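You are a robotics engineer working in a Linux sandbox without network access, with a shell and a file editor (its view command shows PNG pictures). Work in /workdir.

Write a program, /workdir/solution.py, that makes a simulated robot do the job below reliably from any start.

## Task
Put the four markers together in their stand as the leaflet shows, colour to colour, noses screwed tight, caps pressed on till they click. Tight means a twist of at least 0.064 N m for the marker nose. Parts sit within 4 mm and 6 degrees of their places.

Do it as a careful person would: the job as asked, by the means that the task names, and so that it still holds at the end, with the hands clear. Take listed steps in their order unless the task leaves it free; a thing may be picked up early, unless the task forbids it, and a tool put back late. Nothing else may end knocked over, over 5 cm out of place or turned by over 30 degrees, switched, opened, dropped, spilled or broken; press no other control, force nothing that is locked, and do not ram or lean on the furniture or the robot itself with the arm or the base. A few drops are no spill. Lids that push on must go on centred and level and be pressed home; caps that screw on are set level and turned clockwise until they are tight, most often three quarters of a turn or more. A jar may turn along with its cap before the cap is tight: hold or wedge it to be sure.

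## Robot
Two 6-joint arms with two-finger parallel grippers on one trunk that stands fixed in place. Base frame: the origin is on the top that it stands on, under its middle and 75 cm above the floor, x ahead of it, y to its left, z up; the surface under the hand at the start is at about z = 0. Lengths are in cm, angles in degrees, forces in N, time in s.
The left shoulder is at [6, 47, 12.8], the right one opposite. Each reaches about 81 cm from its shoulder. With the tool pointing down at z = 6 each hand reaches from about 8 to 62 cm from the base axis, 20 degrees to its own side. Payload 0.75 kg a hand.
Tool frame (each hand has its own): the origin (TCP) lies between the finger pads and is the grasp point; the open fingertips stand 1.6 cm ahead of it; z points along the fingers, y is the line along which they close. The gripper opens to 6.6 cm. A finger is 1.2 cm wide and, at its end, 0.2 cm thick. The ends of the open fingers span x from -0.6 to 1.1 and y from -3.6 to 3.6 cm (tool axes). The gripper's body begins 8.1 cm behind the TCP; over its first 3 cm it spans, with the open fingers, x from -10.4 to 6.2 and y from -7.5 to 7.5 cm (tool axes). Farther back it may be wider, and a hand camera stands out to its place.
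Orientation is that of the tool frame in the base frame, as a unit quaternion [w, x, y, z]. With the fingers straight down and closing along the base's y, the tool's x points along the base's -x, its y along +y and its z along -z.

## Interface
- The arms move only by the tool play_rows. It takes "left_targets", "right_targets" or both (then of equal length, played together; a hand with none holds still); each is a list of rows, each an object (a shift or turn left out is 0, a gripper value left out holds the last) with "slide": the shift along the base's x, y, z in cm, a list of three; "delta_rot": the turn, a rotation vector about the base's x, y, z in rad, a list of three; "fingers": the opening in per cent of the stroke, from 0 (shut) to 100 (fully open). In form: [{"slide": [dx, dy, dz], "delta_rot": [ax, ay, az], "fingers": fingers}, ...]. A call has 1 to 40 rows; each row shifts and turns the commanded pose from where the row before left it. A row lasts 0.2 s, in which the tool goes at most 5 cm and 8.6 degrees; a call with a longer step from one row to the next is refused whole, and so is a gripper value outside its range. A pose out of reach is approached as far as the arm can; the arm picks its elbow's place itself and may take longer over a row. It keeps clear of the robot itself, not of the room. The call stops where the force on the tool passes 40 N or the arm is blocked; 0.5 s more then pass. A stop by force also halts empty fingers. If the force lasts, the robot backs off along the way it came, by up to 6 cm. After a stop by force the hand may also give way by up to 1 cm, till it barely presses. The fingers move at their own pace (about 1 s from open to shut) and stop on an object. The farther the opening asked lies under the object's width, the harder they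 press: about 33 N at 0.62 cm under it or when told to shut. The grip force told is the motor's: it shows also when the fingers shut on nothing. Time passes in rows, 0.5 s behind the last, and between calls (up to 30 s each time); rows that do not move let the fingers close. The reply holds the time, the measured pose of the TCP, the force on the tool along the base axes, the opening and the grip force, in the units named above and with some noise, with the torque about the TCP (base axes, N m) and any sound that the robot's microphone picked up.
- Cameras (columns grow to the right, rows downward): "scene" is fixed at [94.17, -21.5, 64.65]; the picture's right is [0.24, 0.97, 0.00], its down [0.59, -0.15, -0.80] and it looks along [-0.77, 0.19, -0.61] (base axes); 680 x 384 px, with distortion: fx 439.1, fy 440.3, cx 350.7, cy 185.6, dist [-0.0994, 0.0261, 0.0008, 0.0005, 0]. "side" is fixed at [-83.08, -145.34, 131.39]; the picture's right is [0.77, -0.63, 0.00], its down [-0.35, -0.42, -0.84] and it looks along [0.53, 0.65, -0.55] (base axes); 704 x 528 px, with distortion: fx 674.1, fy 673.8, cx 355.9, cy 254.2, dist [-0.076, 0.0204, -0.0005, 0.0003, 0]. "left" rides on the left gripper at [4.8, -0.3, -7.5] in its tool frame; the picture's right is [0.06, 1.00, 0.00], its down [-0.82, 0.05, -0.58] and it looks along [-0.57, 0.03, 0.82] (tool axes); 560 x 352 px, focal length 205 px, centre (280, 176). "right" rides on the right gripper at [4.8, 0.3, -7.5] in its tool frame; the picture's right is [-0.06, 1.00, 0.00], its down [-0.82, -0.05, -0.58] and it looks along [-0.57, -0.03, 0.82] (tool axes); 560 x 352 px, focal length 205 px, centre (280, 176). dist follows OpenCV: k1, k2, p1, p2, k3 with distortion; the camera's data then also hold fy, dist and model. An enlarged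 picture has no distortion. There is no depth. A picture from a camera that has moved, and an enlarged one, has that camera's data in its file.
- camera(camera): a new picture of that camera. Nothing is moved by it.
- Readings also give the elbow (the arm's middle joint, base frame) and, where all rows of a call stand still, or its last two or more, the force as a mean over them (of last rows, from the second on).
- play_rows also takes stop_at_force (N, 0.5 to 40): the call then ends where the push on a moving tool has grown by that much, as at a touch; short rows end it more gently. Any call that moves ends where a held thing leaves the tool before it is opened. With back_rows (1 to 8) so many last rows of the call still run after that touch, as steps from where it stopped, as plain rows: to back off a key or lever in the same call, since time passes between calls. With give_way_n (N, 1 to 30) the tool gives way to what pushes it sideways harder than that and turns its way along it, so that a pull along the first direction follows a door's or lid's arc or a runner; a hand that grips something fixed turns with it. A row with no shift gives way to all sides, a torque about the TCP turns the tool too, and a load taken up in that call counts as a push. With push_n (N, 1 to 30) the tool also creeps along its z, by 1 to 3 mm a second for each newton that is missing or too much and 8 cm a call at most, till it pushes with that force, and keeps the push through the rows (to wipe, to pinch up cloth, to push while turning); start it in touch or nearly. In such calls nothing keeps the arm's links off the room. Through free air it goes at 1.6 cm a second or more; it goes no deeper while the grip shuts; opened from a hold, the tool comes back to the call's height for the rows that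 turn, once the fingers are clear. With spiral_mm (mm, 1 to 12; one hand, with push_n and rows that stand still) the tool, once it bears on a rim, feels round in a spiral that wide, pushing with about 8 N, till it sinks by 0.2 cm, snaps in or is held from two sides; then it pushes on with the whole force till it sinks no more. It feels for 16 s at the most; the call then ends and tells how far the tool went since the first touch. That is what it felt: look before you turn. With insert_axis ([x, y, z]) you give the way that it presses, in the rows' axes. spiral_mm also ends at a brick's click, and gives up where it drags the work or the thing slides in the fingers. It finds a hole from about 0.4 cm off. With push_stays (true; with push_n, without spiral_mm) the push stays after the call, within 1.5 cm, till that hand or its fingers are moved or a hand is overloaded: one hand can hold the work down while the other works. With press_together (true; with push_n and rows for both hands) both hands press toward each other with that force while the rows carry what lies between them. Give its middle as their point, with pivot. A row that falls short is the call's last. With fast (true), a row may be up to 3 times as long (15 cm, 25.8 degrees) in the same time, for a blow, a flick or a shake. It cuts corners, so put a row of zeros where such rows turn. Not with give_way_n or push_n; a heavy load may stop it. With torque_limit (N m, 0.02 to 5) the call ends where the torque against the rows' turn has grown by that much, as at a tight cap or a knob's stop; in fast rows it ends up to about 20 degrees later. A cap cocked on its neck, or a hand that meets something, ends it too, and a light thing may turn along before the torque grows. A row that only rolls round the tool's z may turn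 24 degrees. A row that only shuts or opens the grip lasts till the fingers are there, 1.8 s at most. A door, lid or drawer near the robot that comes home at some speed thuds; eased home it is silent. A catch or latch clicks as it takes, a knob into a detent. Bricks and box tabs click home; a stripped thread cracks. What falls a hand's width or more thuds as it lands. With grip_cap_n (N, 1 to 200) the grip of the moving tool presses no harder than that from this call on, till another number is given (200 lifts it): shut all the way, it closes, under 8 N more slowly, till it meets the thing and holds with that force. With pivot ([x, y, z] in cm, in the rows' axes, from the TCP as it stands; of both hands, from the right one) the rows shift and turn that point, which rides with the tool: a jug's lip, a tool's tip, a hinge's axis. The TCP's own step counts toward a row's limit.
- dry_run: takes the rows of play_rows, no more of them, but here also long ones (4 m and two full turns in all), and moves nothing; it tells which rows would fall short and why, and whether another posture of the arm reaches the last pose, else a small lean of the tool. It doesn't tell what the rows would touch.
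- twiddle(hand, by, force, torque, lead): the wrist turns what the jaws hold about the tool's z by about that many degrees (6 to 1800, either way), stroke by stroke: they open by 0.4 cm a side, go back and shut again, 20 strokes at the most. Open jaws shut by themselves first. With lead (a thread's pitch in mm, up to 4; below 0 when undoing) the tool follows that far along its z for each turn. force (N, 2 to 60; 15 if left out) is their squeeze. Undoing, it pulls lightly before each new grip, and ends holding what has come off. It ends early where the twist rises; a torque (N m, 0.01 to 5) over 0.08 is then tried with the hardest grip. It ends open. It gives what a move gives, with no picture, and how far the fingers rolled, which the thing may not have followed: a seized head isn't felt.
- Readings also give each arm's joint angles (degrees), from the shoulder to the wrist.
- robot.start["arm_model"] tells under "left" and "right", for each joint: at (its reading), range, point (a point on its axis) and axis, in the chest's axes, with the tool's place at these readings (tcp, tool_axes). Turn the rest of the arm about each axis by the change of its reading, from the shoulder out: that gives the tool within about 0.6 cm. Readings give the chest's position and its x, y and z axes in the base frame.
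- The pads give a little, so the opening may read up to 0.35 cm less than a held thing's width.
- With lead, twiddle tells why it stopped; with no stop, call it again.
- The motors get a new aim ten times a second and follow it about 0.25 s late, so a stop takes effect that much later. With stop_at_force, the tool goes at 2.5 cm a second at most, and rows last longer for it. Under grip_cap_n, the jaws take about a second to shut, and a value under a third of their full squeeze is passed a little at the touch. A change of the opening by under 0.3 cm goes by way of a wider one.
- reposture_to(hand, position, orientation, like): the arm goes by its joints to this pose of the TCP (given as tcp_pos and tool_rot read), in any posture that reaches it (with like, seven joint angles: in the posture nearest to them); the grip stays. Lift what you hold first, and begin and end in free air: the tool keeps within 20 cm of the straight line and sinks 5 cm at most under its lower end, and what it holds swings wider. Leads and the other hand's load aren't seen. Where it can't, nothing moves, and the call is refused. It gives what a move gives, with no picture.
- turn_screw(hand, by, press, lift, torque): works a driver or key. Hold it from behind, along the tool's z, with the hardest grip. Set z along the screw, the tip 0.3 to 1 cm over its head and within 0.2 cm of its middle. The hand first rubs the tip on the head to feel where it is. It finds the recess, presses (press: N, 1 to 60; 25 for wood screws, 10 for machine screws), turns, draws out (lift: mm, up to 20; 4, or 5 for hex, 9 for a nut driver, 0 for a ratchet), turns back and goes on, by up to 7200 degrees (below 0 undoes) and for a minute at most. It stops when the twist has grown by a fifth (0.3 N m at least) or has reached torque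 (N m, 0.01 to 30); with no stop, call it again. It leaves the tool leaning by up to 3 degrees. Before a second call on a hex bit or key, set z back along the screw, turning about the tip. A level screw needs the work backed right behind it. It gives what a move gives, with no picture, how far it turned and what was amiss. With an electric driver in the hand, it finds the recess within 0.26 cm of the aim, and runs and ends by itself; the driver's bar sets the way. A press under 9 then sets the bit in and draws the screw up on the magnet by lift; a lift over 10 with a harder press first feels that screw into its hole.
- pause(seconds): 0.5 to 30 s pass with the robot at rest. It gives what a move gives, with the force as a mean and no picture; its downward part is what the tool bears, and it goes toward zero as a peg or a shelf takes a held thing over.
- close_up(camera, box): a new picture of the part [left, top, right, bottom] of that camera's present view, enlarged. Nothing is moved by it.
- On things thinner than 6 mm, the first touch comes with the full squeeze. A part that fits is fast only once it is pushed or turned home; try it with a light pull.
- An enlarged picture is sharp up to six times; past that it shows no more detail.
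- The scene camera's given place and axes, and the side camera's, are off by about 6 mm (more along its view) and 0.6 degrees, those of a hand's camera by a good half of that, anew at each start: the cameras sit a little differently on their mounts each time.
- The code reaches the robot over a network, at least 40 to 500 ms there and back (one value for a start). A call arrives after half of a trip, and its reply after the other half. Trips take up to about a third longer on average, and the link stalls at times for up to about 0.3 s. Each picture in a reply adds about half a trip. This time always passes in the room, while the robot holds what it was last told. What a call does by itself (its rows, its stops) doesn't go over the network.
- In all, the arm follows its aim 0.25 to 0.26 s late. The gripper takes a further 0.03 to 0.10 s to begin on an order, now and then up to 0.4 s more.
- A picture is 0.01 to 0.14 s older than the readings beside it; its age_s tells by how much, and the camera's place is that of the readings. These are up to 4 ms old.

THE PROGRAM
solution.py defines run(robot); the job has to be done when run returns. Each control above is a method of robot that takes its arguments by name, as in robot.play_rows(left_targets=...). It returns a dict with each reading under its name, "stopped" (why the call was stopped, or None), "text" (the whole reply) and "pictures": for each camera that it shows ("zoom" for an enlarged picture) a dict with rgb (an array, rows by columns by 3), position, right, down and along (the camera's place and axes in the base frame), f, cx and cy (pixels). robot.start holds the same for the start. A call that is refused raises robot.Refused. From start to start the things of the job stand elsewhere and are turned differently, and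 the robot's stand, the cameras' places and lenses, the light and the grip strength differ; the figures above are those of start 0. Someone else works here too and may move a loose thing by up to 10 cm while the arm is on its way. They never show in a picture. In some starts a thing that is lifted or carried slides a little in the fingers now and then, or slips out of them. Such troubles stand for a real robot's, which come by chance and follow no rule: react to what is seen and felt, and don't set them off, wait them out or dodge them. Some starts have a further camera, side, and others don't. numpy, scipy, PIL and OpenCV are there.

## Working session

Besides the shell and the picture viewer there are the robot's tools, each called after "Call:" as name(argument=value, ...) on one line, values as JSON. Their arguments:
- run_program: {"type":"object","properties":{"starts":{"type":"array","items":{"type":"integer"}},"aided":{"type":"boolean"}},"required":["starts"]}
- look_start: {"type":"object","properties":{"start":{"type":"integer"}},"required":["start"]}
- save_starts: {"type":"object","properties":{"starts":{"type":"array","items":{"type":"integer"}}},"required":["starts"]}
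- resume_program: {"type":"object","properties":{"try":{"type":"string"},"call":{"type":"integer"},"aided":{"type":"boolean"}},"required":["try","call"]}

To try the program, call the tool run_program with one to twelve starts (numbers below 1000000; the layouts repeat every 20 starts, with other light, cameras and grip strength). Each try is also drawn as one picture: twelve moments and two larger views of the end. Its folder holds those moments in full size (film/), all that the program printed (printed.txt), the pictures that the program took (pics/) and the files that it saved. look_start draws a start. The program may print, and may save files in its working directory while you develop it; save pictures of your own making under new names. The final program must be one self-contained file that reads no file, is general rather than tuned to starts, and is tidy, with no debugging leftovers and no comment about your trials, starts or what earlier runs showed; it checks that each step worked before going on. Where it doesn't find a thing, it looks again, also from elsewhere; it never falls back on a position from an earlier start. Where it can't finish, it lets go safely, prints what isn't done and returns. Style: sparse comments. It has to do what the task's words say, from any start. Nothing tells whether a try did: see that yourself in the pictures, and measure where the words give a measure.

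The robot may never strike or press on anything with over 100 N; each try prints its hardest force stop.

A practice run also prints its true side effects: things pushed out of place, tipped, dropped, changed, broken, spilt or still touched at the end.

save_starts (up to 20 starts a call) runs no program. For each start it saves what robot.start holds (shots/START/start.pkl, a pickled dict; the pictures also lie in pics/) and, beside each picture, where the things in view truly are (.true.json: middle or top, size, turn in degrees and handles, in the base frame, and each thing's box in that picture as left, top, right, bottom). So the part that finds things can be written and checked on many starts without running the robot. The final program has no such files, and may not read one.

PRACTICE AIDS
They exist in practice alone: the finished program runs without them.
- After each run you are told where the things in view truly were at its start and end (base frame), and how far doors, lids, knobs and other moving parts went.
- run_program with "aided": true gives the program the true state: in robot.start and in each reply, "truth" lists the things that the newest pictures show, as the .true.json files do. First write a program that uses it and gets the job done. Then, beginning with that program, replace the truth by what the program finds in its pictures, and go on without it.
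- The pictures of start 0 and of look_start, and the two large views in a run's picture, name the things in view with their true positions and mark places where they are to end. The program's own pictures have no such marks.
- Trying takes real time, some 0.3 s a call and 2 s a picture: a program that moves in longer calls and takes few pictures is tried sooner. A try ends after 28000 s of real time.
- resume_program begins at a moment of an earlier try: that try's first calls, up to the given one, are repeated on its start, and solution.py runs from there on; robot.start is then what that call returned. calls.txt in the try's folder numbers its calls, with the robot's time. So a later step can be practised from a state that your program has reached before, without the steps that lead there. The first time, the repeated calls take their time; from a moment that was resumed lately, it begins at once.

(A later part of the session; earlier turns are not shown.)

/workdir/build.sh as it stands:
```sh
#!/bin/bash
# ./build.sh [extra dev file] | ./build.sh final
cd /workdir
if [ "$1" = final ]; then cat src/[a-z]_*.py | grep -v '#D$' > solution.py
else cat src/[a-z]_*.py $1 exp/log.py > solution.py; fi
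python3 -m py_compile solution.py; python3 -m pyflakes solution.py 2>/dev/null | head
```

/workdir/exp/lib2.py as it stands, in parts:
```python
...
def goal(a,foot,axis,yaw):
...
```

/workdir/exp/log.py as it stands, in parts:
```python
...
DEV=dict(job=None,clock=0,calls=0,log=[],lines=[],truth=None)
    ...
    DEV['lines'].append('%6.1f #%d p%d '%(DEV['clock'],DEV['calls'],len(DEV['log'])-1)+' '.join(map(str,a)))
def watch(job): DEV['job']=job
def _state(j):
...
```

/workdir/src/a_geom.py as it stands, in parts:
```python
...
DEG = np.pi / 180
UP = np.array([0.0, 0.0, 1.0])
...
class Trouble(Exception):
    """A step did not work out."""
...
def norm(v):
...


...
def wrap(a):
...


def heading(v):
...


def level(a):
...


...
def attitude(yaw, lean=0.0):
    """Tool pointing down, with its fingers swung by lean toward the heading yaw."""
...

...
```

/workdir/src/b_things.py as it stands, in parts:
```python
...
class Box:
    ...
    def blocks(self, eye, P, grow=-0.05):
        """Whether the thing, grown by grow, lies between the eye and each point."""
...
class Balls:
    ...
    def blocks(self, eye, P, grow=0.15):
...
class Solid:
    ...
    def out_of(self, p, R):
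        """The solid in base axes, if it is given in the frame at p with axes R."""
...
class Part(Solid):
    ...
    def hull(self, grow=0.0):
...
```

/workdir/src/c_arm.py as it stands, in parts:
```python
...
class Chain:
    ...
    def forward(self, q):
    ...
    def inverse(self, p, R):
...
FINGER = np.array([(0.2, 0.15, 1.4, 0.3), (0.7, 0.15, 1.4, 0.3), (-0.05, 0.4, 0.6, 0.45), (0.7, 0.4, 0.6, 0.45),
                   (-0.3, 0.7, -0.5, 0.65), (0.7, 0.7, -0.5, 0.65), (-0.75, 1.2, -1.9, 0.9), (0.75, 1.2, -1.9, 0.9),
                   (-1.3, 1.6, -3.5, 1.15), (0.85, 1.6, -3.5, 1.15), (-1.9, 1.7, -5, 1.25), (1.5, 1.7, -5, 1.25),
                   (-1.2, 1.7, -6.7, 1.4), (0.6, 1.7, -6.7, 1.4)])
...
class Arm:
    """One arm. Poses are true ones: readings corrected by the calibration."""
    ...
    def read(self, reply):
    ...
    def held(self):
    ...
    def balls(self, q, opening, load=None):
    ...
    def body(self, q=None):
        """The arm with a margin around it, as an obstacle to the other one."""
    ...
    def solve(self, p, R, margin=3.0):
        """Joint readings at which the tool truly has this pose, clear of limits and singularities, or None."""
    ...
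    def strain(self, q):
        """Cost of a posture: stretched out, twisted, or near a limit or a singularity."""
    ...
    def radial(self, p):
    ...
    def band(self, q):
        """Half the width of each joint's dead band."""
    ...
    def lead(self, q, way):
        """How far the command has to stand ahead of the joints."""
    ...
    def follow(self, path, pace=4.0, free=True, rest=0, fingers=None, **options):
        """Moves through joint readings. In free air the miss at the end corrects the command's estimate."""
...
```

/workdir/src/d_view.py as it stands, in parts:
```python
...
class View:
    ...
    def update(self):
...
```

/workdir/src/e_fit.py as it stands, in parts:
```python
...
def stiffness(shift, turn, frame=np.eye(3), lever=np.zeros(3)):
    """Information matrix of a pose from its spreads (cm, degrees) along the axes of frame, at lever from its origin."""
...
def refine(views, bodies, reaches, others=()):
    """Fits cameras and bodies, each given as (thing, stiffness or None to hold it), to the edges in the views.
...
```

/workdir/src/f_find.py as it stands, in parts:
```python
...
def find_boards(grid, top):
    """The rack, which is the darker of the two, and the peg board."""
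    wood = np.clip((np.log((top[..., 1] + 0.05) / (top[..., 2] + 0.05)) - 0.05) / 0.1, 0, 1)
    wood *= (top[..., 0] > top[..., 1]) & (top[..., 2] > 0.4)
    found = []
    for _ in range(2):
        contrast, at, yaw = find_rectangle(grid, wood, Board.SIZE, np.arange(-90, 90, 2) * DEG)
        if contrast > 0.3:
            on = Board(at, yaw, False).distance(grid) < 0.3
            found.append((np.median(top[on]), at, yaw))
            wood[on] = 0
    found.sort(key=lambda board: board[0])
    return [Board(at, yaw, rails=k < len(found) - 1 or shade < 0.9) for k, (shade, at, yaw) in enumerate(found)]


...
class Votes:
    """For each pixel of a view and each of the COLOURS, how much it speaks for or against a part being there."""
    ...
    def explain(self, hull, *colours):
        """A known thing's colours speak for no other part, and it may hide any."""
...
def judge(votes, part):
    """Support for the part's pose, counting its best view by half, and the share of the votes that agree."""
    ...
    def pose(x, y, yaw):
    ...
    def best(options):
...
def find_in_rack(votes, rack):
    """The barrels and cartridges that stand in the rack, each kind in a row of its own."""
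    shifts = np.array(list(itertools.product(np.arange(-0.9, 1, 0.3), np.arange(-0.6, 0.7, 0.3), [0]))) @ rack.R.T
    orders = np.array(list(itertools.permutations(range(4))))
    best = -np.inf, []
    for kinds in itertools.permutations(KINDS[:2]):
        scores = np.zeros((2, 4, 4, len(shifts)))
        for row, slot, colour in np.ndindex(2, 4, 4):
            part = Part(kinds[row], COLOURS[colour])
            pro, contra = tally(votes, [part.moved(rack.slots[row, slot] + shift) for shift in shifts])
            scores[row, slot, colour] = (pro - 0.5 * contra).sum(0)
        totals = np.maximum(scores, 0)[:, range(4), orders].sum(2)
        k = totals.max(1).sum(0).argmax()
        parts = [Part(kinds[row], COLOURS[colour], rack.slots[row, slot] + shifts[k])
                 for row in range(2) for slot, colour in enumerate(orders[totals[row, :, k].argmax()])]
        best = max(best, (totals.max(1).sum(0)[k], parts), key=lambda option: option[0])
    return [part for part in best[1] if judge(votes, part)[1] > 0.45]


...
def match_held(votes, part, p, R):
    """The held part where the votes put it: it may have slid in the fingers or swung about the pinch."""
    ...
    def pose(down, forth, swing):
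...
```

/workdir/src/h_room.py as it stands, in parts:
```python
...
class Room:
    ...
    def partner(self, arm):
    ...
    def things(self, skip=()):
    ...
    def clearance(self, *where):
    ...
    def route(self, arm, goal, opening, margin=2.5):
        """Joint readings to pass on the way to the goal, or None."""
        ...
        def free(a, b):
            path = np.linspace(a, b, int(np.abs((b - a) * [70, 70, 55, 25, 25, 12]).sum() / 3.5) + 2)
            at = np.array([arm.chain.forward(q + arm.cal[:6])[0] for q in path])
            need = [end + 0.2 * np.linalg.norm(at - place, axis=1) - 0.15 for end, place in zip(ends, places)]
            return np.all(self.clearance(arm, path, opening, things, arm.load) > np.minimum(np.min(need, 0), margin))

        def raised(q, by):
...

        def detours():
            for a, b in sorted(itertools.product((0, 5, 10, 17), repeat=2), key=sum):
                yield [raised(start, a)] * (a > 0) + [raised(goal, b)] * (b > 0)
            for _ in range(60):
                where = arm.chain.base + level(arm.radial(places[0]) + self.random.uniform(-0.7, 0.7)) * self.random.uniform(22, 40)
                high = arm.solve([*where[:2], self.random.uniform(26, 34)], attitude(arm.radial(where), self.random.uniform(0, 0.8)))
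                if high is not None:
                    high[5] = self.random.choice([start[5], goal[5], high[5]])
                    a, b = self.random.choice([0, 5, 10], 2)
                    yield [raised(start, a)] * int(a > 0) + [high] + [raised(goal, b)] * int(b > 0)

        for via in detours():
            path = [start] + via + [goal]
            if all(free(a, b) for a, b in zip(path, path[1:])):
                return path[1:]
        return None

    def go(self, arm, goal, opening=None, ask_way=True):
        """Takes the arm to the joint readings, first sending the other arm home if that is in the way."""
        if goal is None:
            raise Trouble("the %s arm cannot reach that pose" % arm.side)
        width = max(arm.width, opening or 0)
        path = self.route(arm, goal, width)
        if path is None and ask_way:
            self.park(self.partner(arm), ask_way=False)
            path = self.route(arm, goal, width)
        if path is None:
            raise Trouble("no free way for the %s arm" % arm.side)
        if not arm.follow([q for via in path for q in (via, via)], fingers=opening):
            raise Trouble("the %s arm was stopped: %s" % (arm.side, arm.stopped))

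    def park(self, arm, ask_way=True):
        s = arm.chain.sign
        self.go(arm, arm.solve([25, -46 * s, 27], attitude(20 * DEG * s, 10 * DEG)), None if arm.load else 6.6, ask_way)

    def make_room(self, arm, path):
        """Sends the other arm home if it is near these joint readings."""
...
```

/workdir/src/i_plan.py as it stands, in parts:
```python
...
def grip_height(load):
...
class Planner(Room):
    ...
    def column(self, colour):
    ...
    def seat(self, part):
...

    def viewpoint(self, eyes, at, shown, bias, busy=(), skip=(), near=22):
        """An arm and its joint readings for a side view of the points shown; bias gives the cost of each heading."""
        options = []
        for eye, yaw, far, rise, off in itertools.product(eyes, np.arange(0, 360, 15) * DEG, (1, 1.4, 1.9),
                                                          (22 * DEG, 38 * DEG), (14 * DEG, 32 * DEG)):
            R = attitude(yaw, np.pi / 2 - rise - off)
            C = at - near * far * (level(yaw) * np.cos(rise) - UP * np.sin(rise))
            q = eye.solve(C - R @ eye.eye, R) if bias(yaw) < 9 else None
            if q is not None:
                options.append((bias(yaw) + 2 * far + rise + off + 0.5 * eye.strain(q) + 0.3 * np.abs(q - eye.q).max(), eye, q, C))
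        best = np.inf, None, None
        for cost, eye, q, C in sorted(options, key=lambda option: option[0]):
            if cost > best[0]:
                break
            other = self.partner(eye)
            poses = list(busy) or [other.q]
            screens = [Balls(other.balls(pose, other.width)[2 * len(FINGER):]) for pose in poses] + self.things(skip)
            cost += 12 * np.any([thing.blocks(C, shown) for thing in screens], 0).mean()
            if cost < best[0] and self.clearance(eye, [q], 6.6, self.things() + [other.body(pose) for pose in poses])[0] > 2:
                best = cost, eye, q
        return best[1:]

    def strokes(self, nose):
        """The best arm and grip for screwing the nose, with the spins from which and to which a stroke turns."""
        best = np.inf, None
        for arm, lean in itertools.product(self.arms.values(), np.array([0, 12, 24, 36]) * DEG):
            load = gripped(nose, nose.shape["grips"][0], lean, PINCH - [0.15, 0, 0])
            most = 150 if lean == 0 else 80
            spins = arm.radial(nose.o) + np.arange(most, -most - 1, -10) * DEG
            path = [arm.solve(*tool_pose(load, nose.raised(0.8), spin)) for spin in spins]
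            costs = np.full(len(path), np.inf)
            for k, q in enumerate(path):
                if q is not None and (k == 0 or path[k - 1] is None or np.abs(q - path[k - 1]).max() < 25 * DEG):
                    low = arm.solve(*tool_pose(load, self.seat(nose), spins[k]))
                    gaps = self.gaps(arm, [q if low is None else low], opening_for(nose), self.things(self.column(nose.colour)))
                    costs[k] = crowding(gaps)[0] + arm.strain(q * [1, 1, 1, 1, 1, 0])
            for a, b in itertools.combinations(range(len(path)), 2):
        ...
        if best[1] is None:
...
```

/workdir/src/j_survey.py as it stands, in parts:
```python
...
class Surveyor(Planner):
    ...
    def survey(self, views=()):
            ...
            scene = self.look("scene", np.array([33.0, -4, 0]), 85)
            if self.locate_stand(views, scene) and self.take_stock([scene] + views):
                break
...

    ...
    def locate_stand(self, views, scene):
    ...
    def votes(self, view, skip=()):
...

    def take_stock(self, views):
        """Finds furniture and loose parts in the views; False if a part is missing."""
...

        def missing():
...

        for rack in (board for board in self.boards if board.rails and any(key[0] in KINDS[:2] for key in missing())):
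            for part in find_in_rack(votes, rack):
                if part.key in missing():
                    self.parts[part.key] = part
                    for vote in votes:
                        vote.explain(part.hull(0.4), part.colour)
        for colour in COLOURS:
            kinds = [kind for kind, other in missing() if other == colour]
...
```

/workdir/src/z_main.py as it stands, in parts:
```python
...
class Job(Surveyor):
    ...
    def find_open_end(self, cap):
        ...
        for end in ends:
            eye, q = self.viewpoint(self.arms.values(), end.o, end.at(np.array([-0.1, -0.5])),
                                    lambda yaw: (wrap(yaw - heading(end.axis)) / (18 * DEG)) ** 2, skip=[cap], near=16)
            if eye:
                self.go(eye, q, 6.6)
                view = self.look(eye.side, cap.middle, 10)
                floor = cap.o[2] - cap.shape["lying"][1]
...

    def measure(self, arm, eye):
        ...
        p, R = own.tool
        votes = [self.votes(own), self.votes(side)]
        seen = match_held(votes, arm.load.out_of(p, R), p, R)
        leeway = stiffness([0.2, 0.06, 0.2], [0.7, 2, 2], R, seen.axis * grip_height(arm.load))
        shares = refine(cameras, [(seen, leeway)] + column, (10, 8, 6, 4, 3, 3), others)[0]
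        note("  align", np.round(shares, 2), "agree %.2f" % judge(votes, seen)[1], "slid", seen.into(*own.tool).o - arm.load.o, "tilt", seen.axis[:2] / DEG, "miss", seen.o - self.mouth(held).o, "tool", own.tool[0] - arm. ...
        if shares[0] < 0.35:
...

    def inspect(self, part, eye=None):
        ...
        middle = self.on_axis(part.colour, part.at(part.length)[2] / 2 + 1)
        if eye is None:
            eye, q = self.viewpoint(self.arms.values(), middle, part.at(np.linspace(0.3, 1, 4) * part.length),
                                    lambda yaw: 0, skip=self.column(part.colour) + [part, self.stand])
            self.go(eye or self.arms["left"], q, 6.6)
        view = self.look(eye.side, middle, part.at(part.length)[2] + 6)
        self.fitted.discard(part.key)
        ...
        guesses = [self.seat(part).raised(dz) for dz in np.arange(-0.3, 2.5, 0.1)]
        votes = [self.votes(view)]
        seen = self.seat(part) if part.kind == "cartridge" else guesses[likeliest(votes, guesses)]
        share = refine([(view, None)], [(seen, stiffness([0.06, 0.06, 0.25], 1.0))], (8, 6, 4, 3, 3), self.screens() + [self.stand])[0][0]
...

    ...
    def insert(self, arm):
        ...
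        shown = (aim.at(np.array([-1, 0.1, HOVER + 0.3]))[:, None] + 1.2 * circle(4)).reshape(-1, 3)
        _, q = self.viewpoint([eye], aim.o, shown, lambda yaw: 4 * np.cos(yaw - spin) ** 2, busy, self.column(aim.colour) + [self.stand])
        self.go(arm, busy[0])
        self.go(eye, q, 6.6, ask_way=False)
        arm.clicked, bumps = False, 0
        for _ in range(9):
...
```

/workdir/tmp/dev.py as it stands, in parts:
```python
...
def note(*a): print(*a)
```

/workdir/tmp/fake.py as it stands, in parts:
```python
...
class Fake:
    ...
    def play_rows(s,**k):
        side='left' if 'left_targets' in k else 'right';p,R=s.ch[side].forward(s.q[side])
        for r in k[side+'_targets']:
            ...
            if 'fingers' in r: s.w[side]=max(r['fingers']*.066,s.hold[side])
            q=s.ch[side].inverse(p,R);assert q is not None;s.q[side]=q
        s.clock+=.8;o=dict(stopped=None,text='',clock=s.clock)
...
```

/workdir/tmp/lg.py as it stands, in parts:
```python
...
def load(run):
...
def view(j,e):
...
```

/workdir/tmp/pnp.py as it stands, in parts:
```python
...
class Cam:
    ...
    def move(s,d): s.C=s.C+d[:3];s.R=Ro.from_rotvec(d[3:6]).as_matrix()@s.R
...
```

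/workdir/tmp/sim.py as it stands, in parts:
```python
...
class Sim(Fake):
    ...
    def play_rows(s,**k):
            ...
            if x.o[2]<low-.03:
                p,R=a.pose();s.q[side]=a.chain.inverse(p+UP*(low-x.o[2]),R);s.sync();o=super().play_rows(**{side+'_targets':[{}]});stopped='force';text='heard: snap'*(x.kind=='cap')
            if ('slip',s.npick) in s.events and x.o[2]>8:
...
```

View /workdir/tmp/m.png

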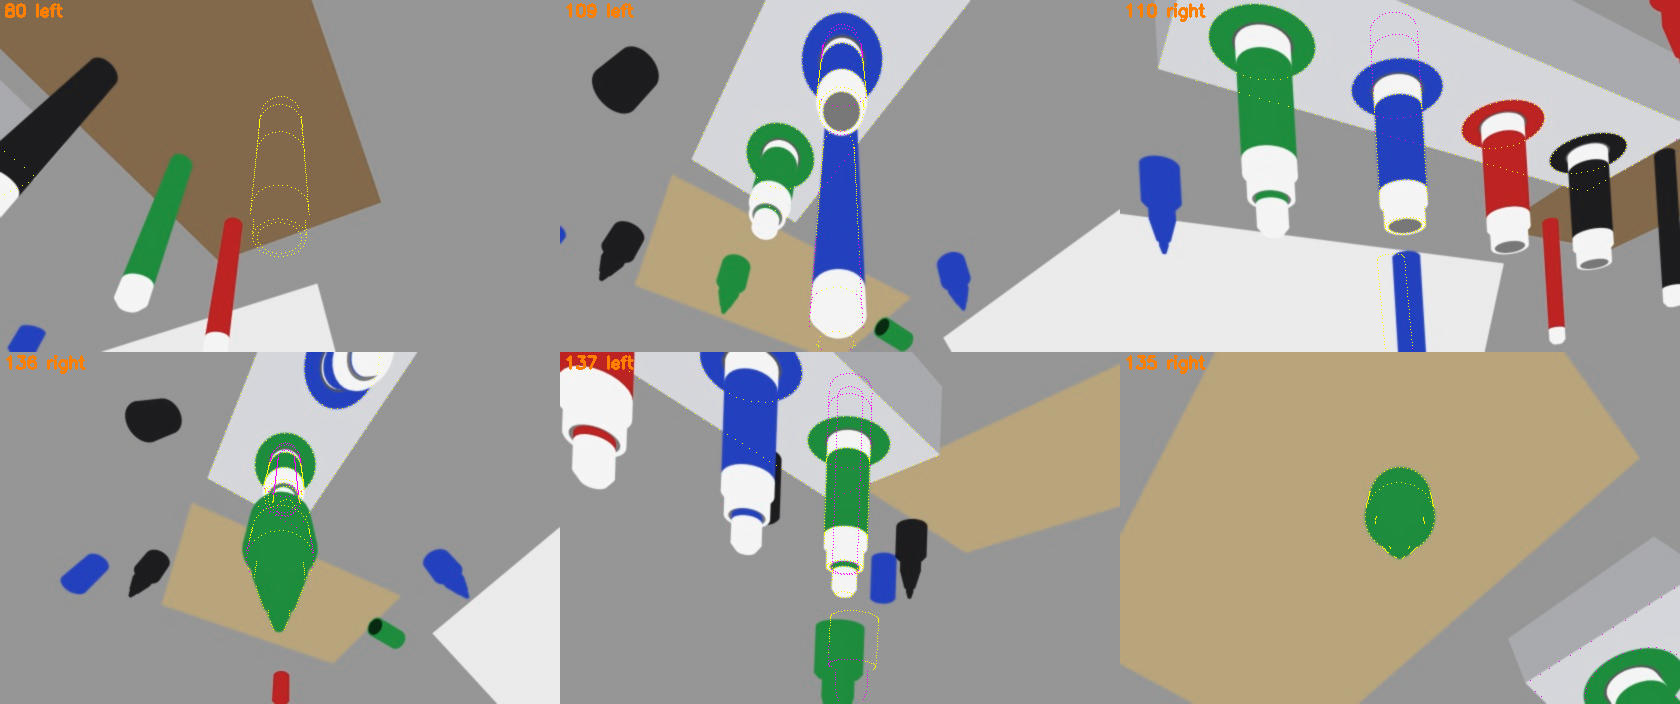

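```bash
cd /workdir && python3 - <<'EOF'
import re
def sub(f,a,b,n=1):
    s=open(f).read();assert s.count(a)>=1,(f,a);open(f,'w').write(s.replace(a,b) if n==0 else s.replace(a,b,n))
# rack
sub('src/f_find.py','''    return [part for part in best[1] if judge(votes, part)[1] > 0.45]
''','''    found = []
    for part in sorted(best[1], key=lambda part: -judge(votes, part)[1]):
        score, share = judge(votes, part)
        note("  rack", part, "%.1f %.2f" % (score, share))  #D
        if score > 2 and share > 0.5:
            found.append(part)
            for vote in votes:
                vote.explain(part.hull(0.4), part.colour)
    return found
''')
sub('src/j_survey.py','''            for part in find_in_rack(votes, rack):
                if part.key in missing():
                    self.parts[part.key] = part
                    for vote in votes:
                        vote.explain(part.hull(0.4), part.colour)
''','''            self.parts.update({part.key: part for part in find_in_rack(votes, rack) if part.key in missing()})
''')
# route
sub('src/h_room.py','''            at = np.array([arm.chain.forward(q + arm.cal[:6])[0] for q in path])
            need = [end + 0.2 * np.linalg.norm(at - place, axis=1) - 0.15 for end, place in zip(ends, places)]
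            return np.all(self.clearance(arm, path, opening, things, arm.load) > np.minimum(np.min(need, 0), margin))
''','''            for some in (path[len(path) // 2:][:1], path[2::5], path):
                at = np.array([arm.chain.forward(q + arm.cal[:6])[0] for q in some]).reshape(-1, 3)
                need = [end + 0.2 * np.linalg.norm(at - place, axis=1) - 0.15 for end, place in zip(ends, places)]
                if len(some) and np.any(self.clearance(arm, some, opening, things, arm.load) < np.minimum(np.min(need, 0), margin)):
                    return False
            return True
''')
sub('src/h_room.py','''            for _ in range(60):
                where = arm.chain.base + level(arm.radial(places[0]) + self.random.uniform(-0.7, 0.7)) * self.random.uniform(22, 40)
                high = arm.solve([*where[:2], self.random.uniform(26, 34)], attitude(arm.radial(where), self.random.uniform(0, 0.8)))
                if high is not None:
                    high[5] = self.random.choice([start[5], goal[5], high[5]])
                    a, b = self.random.choice([0, 5, 10], 2)
                    yield [raised(start, a)] * int(a > 0) + [high] + [raised(goal, b)] * int(b > 0)

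        for via in detours():
            path = [start] + via + [goal]
            if all(free(a, b) for a, b in zip(path, path[1:])):
                return path[1:]
        return None
''','''
        for via in detours():
            path = [start] + via + [goal]
            if all(free(a, b) for a, b in zip(path, path[1:])):
                return path[1:]

        # Two trees of free paths grow from the ends until they meet.
        trees = [[[q]] + [[q, up] for up in (raised(q, 5), raised(q, 11)) if free(q, up)] for q in (start, goal)]
        for k in range(150):
            q = start + (goal - start) * np.clip(self.random.uniform(-0.5, 1.5, 6), 0, 1)
            q = q + self.random.normal([0, -8, 0, 0, 0, 0], np.array([12, 12, 15, 12, 15, 5]) * (1 + k / 100)) * DEG
            if arm.solve(*arm.pose(q)) is None or self.clearance(arm, [q], opening, things, arm.load)[0] < margin:
                continue
            ways = [next((way for way in sorted(tree, key=lambda way: len(way) + norm(way[-1] - q))[:3] if free(way[-1], q)), None)
                    for tree in trees]
            if all(ways):
                return ways[0][1:] + [q] + ways[1][::-1]
            for tree, way in zip(trees, ways):
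                tree += [way + [q]] if way else []
        return None
''')
s=open('src/h_room.py').read()
s=s.replace('''        def detours():
            for a, b in sorted(itertools.product((0, 5, 10, 17), repeat=2), key=sum):
                yield [raised(start, a)] * (a > 0) + [raised(goal, b)] * (b > 0)

        for via in detours():
            path = [start] + via + [goal]
''','''        for up, down in sorted(itertools.product((0, 5, 10, 17), repeat=2), key=sum):
            path = [start] + [raised(start, up)] * (up > 0) + [raised(goal, down)] * (down > 0) + [goal]
''')
open('src/h_room.py','w').write(s)
# viewpoint -> go there
s=open('src/i_plan.py').read()
a=s.index('    def viewpoint(');b=s.index('    def strokes(')
s=s[:a]+'''    def vantage(self, eyes, at, shown, bias, busy=(), skip=(), near=22):
        """Sends one of the hands to a side view of the points shown and returns it; bias gives the cost of each heading."""
        options, clear = [], []
        for eye, yaw, far, rise, off in itertools.product(eyes, np.arange(0, 360, 15) * DEG, (1, 1.4, 1.9),
                                                          (22 * DEG, 38 * DEG), (14 * DEG, 32 * DEG)):
            R = attitude(yaw, np.pi / 2 - rise - off)
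            C = at - near * far * (level(yaw) * np.cos(rise) - UP * np.sin(rise))
            q = eye.solve(C - R @ eye.eye, R) if bias(yaw) < 9 else None
            if q is not None:
                options.append((bias(yaw) + 2 * far + rise + off + 0.5 * eye.strain(q) + 0.3 * np.abs(q - eye.q).max(), eye, q, C))
        for cost, eye, q, C in sorted(options, key=lambda option: option[0]):
            if len(clear) > 5 and cost > clear[5][0]:
                break
            other = self.partner(eye)
            poses = list(busy) or [other.q]
            if self.clearance(eye, [q], 6.6, self.things() + [other.body(pose) for pose in poses])[0] > 2:
                screens = [Balls(other.balls(pose, other.width)[2 * len(FINGER):]) for pose in poses] + self.things(skip)
                clear.append((cost + 12 * np.any([thing.blocks(C, shown) for thing in screens], 0).mean(), eye, q))
                clear.sort(key=lambda option: option[0])
        for _, eye, q in clear[:6]:
            if self.move(eye, q, 6.6):
                return eye
        return None

'''+s[b:]
open('src/i_plan.py','w').write(s)
s=open('src/h_room.py').read()
a=s.index('    def go(');b=s.index('    def park(')
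s=s[:a]+'''    def move(self, arm, goal, opening=None):
        """Takes the arm to the joint readings; False if there is no free way."""
        path = self.route(arm, goal, max(arm.width, opening or 0))
        if path and not arm.follow([q for via in path for q in (via, via)], fingers=opening):
            raise Trouble("the %s arm was stopped: %s" % (arm.side, arm.stopped))
        return path is not None

    def go(self, arm, goal, opening=None, ask_way=True):
        """The same, but it sends the other arm home if that is in the way."""
        if goal is None:
            raise Trouble("the %s arm cannot reach that pose" % arm.side)
        if not self.move(arm, goal, opening):
            if not ask_way:
                raise Trouble("no free way for the %s arm" % arm.side)
            self.park(self.partner(arm), ask_way=False)
            self.go(arm, goal, opening, ask_way=False)

'''+s[b:]
open('src/h_room.py','w').write(s)
sub('src/z_main.py','''            eye, q = self.viewpoint(self.arms.values(), end.o, end.at(np.array([-0.1, -0.5])),
                                    lambda yaw: (wrap(yaw - heading(end.axis)) / (18 * DEG)) ** 2, skip=[cap], near=16)
            if eye:
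                self.go(eye, q, 6.6)
''','''            eye = self.vantage(self.arms.values(), end.o, end.at(np.array([-0.1, -0.5])),
                               lambda yaw: (wrap(yaw - heading(end.axis)) / (18 * DEG)) ** 2, skip=[cap], near=16)
            if eye:
''')
sub('src/z_main.py','''        if eye is None:
            eye, q = self.viewpoint(self.arms.values(), middle, part.at(np.linspace(0.3, 1, 4) * part.length),
                                    lambda yaw: 0, skip=self.column(part.colour) + [part, self.stand])
            self.go(eye or self.arms["left"], q, 6.6)
''','''        eye = eye or self.vantage(self.arms.values(), middle, part.at(np.linspace(0.3, 1, 4) * part.length),
                                  lambda yaw: 0, skip=self.column(part.colour) + [part, self.stand])
        if eye is None:
            raise Trouble("no hand can look at the %s" % part)
''')
sub('src/z_main.py','''        _, q = self.viewpoint([eye], aim.o, shown, lambda yaw: 4 * np.cos(yaw - spin) ** 2, busy, self.column(aim.colour) + [self.stand])
        self.go(arm, busy[0])
        self.go(eye, q, 6.6, ask_way=False)
''','''        self.make_room(arm, busy)
        self.go(arm, busy[0])
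        if not self.vantage([eye], aim.o, shown, lambda yaw: 4 * np.cos(yaw - spin) ** 2, busy, self.column(aim.colour) + [self.stand]):
            raise Trouble("the %s hand cannot watch the %s go in" % (eye.side, aim))
''')
sub('src/z_main.py','''        votes = [self.votes(own), self.votes(side)]
        seen = match_held(votes, arm.load.out_of(p, R), p, R)
        leeway = stiffness([0.2, 0.06, 0.2], [0.7, 2, 2], R, seen.axis * grip_height(arm.load))
        shares = refine(cameras, [(seen, leeway)] + column, (10, 8, 6, 4, 3, 3), others)[0]
''','''        votes = [self.near_votes(own), self.near_votes(side)]
        guesses = [arm.load.out_of(p, R), match_held(votes, arm.load.out_of(p, R), p, R)]
        leeway = stiffness([0.2, 0.06, 0.2], [0.7, 2, 2], R, held.axis * grip_height(arm.load))
        fits = [refine([(own, None), (side, None)], [(guess, leeway)], (10, 8, 6, 4, 3), self.screens() + [self.stand])[0][0] for guess in guesses]
        note("  guesses", np.round(fits, 2), guesses[1].o - guesses[0].o)  #D
        seen = guesses[int(np.argmax(fits))]
        shares = refine(cameras, [(seen, leeway)] + column, (4, 3, 3), others)[0]
''')
sub('src/z_main.py','''        votes = [self.votes(view)]
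        seen = self.seat(part) if''','''        votes = [self.near_votes(view)]
        seen = self.seat(part) if''')
sub('src/j_survey.py','''    def take_stock(''','''    def near_votes(self, view):
        """Votes for a part over the stand, in front of whatever else there is."""
        return Votes(view, self.tables[view.camera], [self.stand] + list(self.parts.values()))

    def take_stock(''')
sub('src/j_survey.py','''            if self.locate_stand(views, scene) and''','''            if views and self.locate_stand(views, scene) and''')
# friction in the stand-in
sub('tmp/fake.py',"p,R=s.ch[side].forward(s.q[side])","s.cmd=getattr(s,'cmd',None) or {k:v.copy() for k,v in s.q.items()};p,R=s.ch[side].forward(s.cmd[side])")
sub('tmp/fake.py',"assert q is not None;s.q[side]=q","assert q is not None;s.cmd[side]=q;a=types.SimpleNamespace(chain=s.ch[side]);b=Arm.band(a,q);a.band=lambda q:b;q=q-Arm.lead(a,q,0);s.q[side]=np.clip(s.q[side],q-b,q+b)")
sub('tmp/sim.py',"s.q[side]=a.chain.inverse(p+UP*(low-x.o[2]),R);","s.q[side]=a.chain.inverse(p+UP*(low-x.o[2]),R);s.cmd[side]=s.q[side]+a.lead(s.q[side],0);")
EOF
sed -n '/def route/,/def park/p' src/h_room.py; (timeout 560 python3 tmp/sim.py 100; grep -n "TROUBLE\|rack" -B1 tmp/notes.txt | head -60| cut -c1-200)
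```

```text
    def route(self, arm, goal, opening, margin=2.5):
        """Joint readings to pass on the way to the goal, or None."""
        things = self.things() + [self.partner(arm).body()]
        start = arm.q
        ends = self.clearance(arm, [start, goal], opening, things, arm.load)
        if ends[1] < 0:
            return None
        places = [arm.pose(q)[0] for q in (start, goal)]

        def free(a, b):
            path = np.linspace(a, b, int(np.abs((b - a) * [70, 70, 55, 25, 25, 12]).sum() / 3.5) + 2)
            for some in (path[len(path) // 2:][:1], path[2::5], path):
                at = np.array([arm.chain.forward(q + arm.cal[:6])[0] for q in some]).reshape(-1, 3)
                need = [end + 0.2 * np.linalg.norm(at - place, axis=1) - 0.15 for end, place in zip(ends, places)]
                if len(some) and np.any(self.clearance(arm, some, opening, things, arm.load) < np.minimum(np.min(need, 0), margin)):
                    return False
            return True

        def raised(q, by):
            p, R = arm.pose(q)
            up = arm.solve(p + UP * by, R)
            return up if up is not None and np.abs(up - q).max() < 1 else q - np.array([0, by / arm.reach(p), 0, 0, 0, 0])

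        for up, down in sorted(itertools.product((0, 5, 10, 17), repeat=2), key=sum):
            path = [start] + [raised(start, up)] * (up > 0) + [raised(goal, down)] * (down > 0) + [goal]
            if all(free(a, b) for a, b in zip(path, path[1:])):
                return path[1:]

        # Two trees of free paths grow from the ends until they meet.
        trees = [[[q]] + [[q, up] for up in (raised(q, 5), raised(q, 11)) if free(q, up)] for q in (start, goal)]
        for k in range(150):
            q = start + (goal - start) * np.clip(self.random.uniform(-0.5, 1.5, 6), 0, 1)
            q = q + self.random.normal([0, -8, 0, 0, 0, 0], np.array([12, 12, 15, 12, 15, 5]) * (1 + k / 100)) * DEG
            if arm.solve(*arm.pose(q)) is None or self.clearance(arm, [q], opening, things, arm.load)[0] < margin:
                continue
            ways = [next((way for way in sorted(tree, key=lambda way: len(way) + norm(way[-1] - q))[:3] if free(way[-1], q)), None)
                    for tree in trees]
            if all(ways):
                return ways[0][1:] + [q] + ways[1][::-1]
            for tree, way in zip(trees, ways):
                tree += [way + [q]] if way else []
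        return None

    def move(self, arm, goal, opening=None):
        """Takes the arm to the joint readings; False if there is no free way."""
        path = self.route(arm, goal, max(arm.width, opening or 0))
        if path and not arm.follow([q for via in path for q in (via, via)], fingers=opening):
            raise Trouble("the %s arm was stopped: %s" % (arm.side, arm.stopped))
        return path is not None

    def go(self, arm, goal, opening=None, ask_way=True):
        """The same, but it sends the other arm home if that is in the way."""
        if goal is None:
            raise Trouble("the %s arm cannot reach that pose" % arm.side)
        if not self.move(arm, goal, opening):
            if not ask_way:
                raise Trouble("no free way for the %s arm" % arm.side)
            self.park(self.partner(arm), ask_way=False)
            self.go(arm, goal, opening, ask_way=False)

    def park(self, arm, ask_way=True):
   SIM fitted green barrel [-0.01 -0.03 -0.  ]
   SIM fitted blue barrel [-0.02 -0.03  0.  ]
   SIM fitted red barrel [-0.01 -0.03 -0.  ]
   SIM fitted black barrel [ 0.   -0.01 -0.  ]
   SIM fitted green cartridge [-0.04  0.01  1.78]
   SIM fitted blue cartridge [-0.09 -0.03  1.47]
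   SIM fitted red cartridge [0.   0.02 1.51]
   SIM fitted black cartridge [ 0.03 -0.02  1.42]
   SIM fitted green nose [-0.01  0.01  0.65]
   SIM fitted blue nose [-0.03 -0.04  0.65]
   SIM fitted red nose [-0.02 -0.03  0.65]
   SIM fitted black nose [-0.05 -0.03  0.65]
   SIM fitted green cap [0.02 0.01 0.  ]
   SIM fitted blue cap [-0.09 -0.    0.  ]
   SIM fitted red cap [-0.06 -0.03  0.  ]
   SIM fitted black cap [-0.03 -0.04  0.  ]
all four markers are assembled
clock 1036 cpu 147 real 147 pics 126
2-  57.8 #42 p19 stand [27.32  3.2   3.7 ] -93.45436089292122 0.9572564612326043
3:  57.8 #42 p19   rack green barrel 34.1 0.99
4:  57.8 #42 p19   rack red barrel 35.4 0.98
5:  57.8 #42 p19   rack blue barrel 36.4 0.98
6:  57.8 #42 p19   rack black barrel 28.2 0.97
7:  57.8 #42 p19   rack blue cartridge 58.7 0.98
8:  57.8 #42 p19   rack green cartridge 42.2 0.95
9:  57.8 #42 p19   rack red cartridge 18.8 0.98
10:  57.8 #42 p19   rack black cartridge 32.8 0.95
```

```bash
cd /workdir && python3 - <<'EOF'
s=open('exp/log.py').read()
s=s.replace('''def watch(job)''','''    if a[0]=='TROUBLE':
        DEV['troubles']=DEV.get('troubles',0)+1
        if DEV['troubles']>MAX_TROUBLES: raise RuntimeError('dev cap')
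MAX_TROUBLES=5
def watch(job)''')
open('exp/log.py','w').write(s)
EOF
./build.sh
```

```text
(no output)
```

Call:
run_program(starts=[202,205,207,200], aided=true)

```text
start 202: the program ran to its end; ended at 1974 s after 1037 calls; force stops 0; side effects: none; picture: runs/018_start202/film.png
truly, at the start (base frame, cm): marker stand middle [27.5, 0.6, 1.9], turned 97.0 degrees; marker barrel middle [31.9, 29.0, 5.6], turned -90.0 degrees; ink cartridge middle [26.1, 22.0, 6.1], turned -90.0 degrees; marker barrel middle [20.3, 29.0, 5.6], turned -90.0 degrees; ink cartridge middle [37.7, 22.0, 6.1], turned -90.0 degrees; marker barrel middle [37.7, 29.0, 5.6], turned -90.0 degrees; ink cartridge middle [20.3, 22.0, 6.1], turned -90.0 degrees; marker barrel middle [26.1, 29.0, 5.6], turned -90.0 degrees; ink cartridge middle [31.9, 22.0, 6.1], turned -90.0 degrees; marker nose middle [22.1, -16.7, 3.8], turned -103.0 degrees; nib cap middle [16.7, 3.1, 2.0], turned -133.0 degrees; marker nose middle [20.3, -32.1, 3.0], turned 25.0 degrees; nib cap middle [45.7, -36.3, 2.0], turned 20.0 degrees; marker nose middle [47.4, -30.7, 3.0], turned 123.0 degrees; nib cap middle [40.4, -16.3, 2.8], turned 43.0 degrees; marker nose middle [13.0, -19.2, 3.0], turned 75.0 degrees
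truly, at the end (base frame, cm): marker stand middle [27.5, 0.6, 1.9], turned 97.0 degrees; marker barrel middle [28.1, -9.3, 5.5], turned 36.0 degrees; ink cartridge middle [28.1, -9.3, 6.4], turned 47.0 degrees; marker barrel middle [27.2, -2.8, 5.5], turned -51.0 degrees; ink cartridge middle [27.2, -2.8, 6.4], turned -50.0 degrees; marker barrel middle [26.4, 3.8, 5.5], turned -76.0 degrees; ink cartridge middle [26.5, 3.8, 6.4], turned -38.0 degrees; marker barrel middle [25.7, 10.4, 5.5], turned -68.0 degrees; ink cartridge middle [25.7, 10.4, 6.4], turned -86.0 degrees; marker nose middle [28.1, -9.3, 12.4], turned 177.0 degrees; nib cap middle [28.1, -9.3, 14.2], turned -104.0 degrees; marker nose middle [27.2, -2.8, 12.4], turned 119.0 degrees; nib cap middle [27.2, -2.8, 14.2], turned -57.0 degrees; marker nose middle [26.1, 3.3, 13.0], turned -73.0 degrees; nib cap middle [40.3, -16.3, 2.8], turned 43.0 degrees; marker nose middle [25.7, 10.4, 12.4], turned -139.0 degrees
blue nose: the blue nose is not on its marker
blue nose: no hand can take the blue nose to the stand
blue nose: no hand can take the blue nose to the stand
blue nose: no hand can take the blue nose to the stand
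blue nose: no hand can take the blue nose to the stand
not done: blue nose, blue cap
clock 1974 cpu 354 real 2693 pics 287

start 205: the program ran to its end; ended at 2037 s after 1085 calls; force stops 0; side effects: none; picture: runs/018_start205/film.png
truly, at the start (base frame, cm): marker stand middle [27.3, -4.3, 1.9], turned -180.0 degrees; marker barrel middle [36.9, 29.0, 5.6], turned -90.0 degrees; ink cartridge middle [31.1, 22.0, 6.1], turned -90.0 degrees; marker barrel middle [25.3, 29.0, 5.6], turned -90.0 degrees; ink cartridge middle [42.7, 22.0, 6.1], turned -90.0 degrees; marker barrel middle [42.7, 29.0, 5.6], turned -90.0 degrees; ink cartridge middle [25.3, 22.0, 6.1], turned -90.0 degrees; marker barrel middle [31.1, 29.0, 5.6], turned -90.0 degrees; ink cartridge middle [36.9, 22.0, 6.1], turned -90.0 degrees; marker nose middle [28.0, -27.5, 3.8], turned 179.0 degrees; nib cap middle [39.0, -23.8, 2.8], turned 110.0 degrees; marker nose middle [25.5, -34.2, 3.0], turned 3.0 degrees; nib cap middle [53.4, -30.6, 2.0], turned 179.0 degrees; marker nose middle [35.7, -30.9, 3.0], turned 28.0 degrees; nib cap middle [37.6, 13.0, 2.0], turned 148.0 degrees; marker nose middle [45.2, 0.1, 3.0], turned -46.0 degrees
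truly, at the end (base frame, cm): marker stand middle [27.3, -4.3, 1.9], turned -180.0 degrees; marker barrel middle [37.2, -4.9, 5.5], turned -89.0 degrees; ink cartridge middle [37.2, -4.9, 6.4], turned 168.0 degrees; marker barrel middle [30.5, -4.9, 5.5], turned -52.0 degrees; ink cartridge middle [30.5, -5.0, 6.4], turned 168.0 degrees; marker barrel middle [24.0, -4.9, 5.5], turned -120.0 degrees; ink cartridge middle [23.9, -5.0, 6.4], turned -105.0 degrees; marker barrel middle [17.4, -5.0, 5.5], turned -56.0 degrees; ink cartridge middle [17.4, -4.9, 6.4], turned -41.0 degrees; marker nose middle [37.2, -4.9, 12.4], turned 40.0 degrees; nib cap middle [37.2, -4.9, 14.2], turned 127.0 degrees; marker nose middle [30.5, -4.9, 12.4], turned 0.0 degrees; nib cap middle [30.5, -4.9, 14.2], turned 2.0 degrees; marker nose middle [23.2, -5.7, 12.9], turned 0.0 degrees; nib cap middle [37.6, 13.0, 2.0], turned 148.0 degrees; marker nose middle [17.4, -5.0, 12.4], turned 53.0 degrees
blue nose: the blue nose is not on its marker
blue nose: the blue nose was not found
blue nose: the blue nose was not found
blue nose: the blue nose was not found
blue nose: no hand can take the blue nose to the stand
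not done: blue nose, blue cap
clock 2037 cpu 363 real 2771 pics 302

start 207: the program ran to its end; ended at 2479 s after 1466 calls; force stops 0; side effects: none; picture: runs/018_start207/film.png
truly, at the start (base frame, cm): marker stand middle [33.9, -3.6, 1.9], turned -89.0 degrees; marker barrel middle [42.1, 24.1, 5.6], turned -90.0 degrees; ink cartridge middle [36.2, 17.1, 6.1], turned -90.0 degrees; marker barrel middle [30.5, 24.2, 5.6], turned -90.0 degrees; ink cartridge middle [47.8, 17.1, 6.1], turned -90.0 degrees; marker barrel middle [47.9, 24.1, 5.6], turned -90.0 degrees; ink cartridge middle [30.4, 17.2, 6.1], turned -90.0 degrees; marker barrel middle [36.3, 24.1, 5.6], turned -90.0 degrees; ink cartridge middle [42.0, 17.1, 6.1], turned -90.0 degrees; marker nose middle [24.4, -20.6, 3.0], turned 64.0 degrees; nib cap middle [34.6, -20.4, 2.8], turned -59.0 degrees; marker nose middle [22.5, 0.8, 3.0], turned 119.0 degrees; nib cap middle [44.8, -24.0, 2.8], turned -168.0 degrees; marker nose middle [55.6, -28.0, 3.0], turned 19.0 degrees; nib cap middle [42.9, -9.6, 2.0], turned -71.0 degrees; marker nose middle [22.6, -5.0, 3.0], turned -48.0 degrees
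truly, at the end (base frame, cm): marker stand middle [33.9, -3.6, 1.9], turned -89.0 degrees; marker barrel middle [34.4, 6.3, 5.5], turned 65.0 degrees; ink cartridge middle [34.4, 6.3, 6.4], turned -173.0 degrees; marker barrel middle [34.5, -0.3, 5.5], turned -33.0 degrees; ink cartridge middle [34.5, -0.3, 6.4], turned -26.0 degrees; marker barrel middle [34.6, -6.9, 5.5], turned -1.0 degrees; ink cartridge middle [34.6, -7.0, 6.4], turned -100.0 degrees; marker barrel middle [34.6, -13.5, 5.5], turned 17.0 degrees; ink cartridge middle [34.6, -13.5, 6.4], turned 59.0 degrees; marker nose middle [34.4, 6.3, 12.4], turned 75.0 degrees; nib cap middle [34.4, 6.3, 14.2], turned -152.0 degrees; marker nose middle [34.5, -0.3, 12.4], turned -179.0 degrees; nib cap middle [34.5, -0.3, 14.2], turned -136.0 degrees; marker nose middle [34.6, -6.9, 12.4], turned -49.0 degrees; nib cap middle [34.6, -6.9, 14.2], turned 63.0 degrees; marker nose middle [34.6, -13.5, 12.4], turned 137.0 degrees
blue cartridge: the blue cartridge does not go in
blue cartridge: the blue cartridge does not go in
blue cartridge: the blue cartridge does not go in
green nose: the fingers did not get around the green nose
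all four markers are assembled
clock 2479 cpu 294 real 3287 pics 263

start 200: the program ran to its end; ended at 1601 s after 839 calls; force stops 0; side effects: none; picture: runs/018_start200/film.png
truly, at the start (base frame, cm): marker stand middle [27.9, 2.9, 1.9], turned -94.0 degrees; marker barrel middle [36.9, 29.0, 5.6], turned -90.0 degrees; ink cartridge middle [31.1, 22.0, 6.1], turned -90.0 degrees; marker barrel middle [25.3, 29.0, 5.6], turned -90.0 degrees; ink cartridge middle [42.7, 22.0, 6.1], turned -90.0 degrees; marker barrel middle [42.7, 29.0, 5.6], turned -90.0 degrees; ink cartridge middle [25.3, 22.0, 6.1], turned -90.0 degrees; marker barrel middle [31.1, 29.0, 5.6], turned -90.0 degrees; ink cartridge middle [36.9, 22.0, 6.1], turned -90.0 degrees; marker nose middle [20.1, -22.7, 3.0], turned -129.0 degrees; nib cap middle [18.1, -8.6, 2.0], turned -71.0 degrees; marker nose middle [19.5, 8.6, 3.0], turned 70.0 degrees; nib cap middle [41.3, -35.6, 2.0], turned -1.0 degrees; marker nose middle [46.6, -9.1, 3.0], turned -130.0 degrees; nib cap middle [14.2, -26.1, 2.0], turned -147.0 degrees; marker nose middle [29.4, -20.0, 3.8], turned -81.0 degrees
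truly, at the end (base frame, cm): marker stand middle [27.9, 2.9, 1.9], turned -94.0 degrees; marker barrel middle [29.2, 12.8, 5.5], turned 155.0 degrees; ink cartridge middle [29.2, 12.8, 6.4], turned -74.0 degrees; marker barrel middle [28.7, 6.1, 5.5], turned -4.0 degrees; ink cartridge middle [28.6, 6.1, 6.4], turned 34.0 degrees; marker barrel middle [28.2, -0.4, 5.5], turned -169.0 degrees; ink cartridge middle [28.3, -0.4, 6.4], turned -150.0 degrees; marker barrel middle [27.8, -7.0, 5.5], turned -58.0 degrees; ink cartridge middle [27.7, -7.0, 6.4], turned -166.0 degrees; marker nose middle [29.2, 12.8, 12.4], turned 171.0 degrees; nib cap middle [29.2, 12.8, 14.2], turned -90.0 degrees; marker nose middle [28.7, 6.1, 12.4], turned -162.0 degrees; nib cap middle [28.7, 6.1, 14.2], turned -64.0 degrees; marker nose middle [28.2, -0.4, 12.4], turned -74.0 degrees; nib cap middle [28.2, -0.4, 14.2], turned 109.0 degrees; marker nose middle [27.8, -7.0, 12.4], turned -97.0 degrees
green cartridge: the right arm was stopped: out of reach
black cartridge: the black cartridge is not where it was
all four markers are assembled
clock 1601 cpu 170 real 2152 pics 155
```

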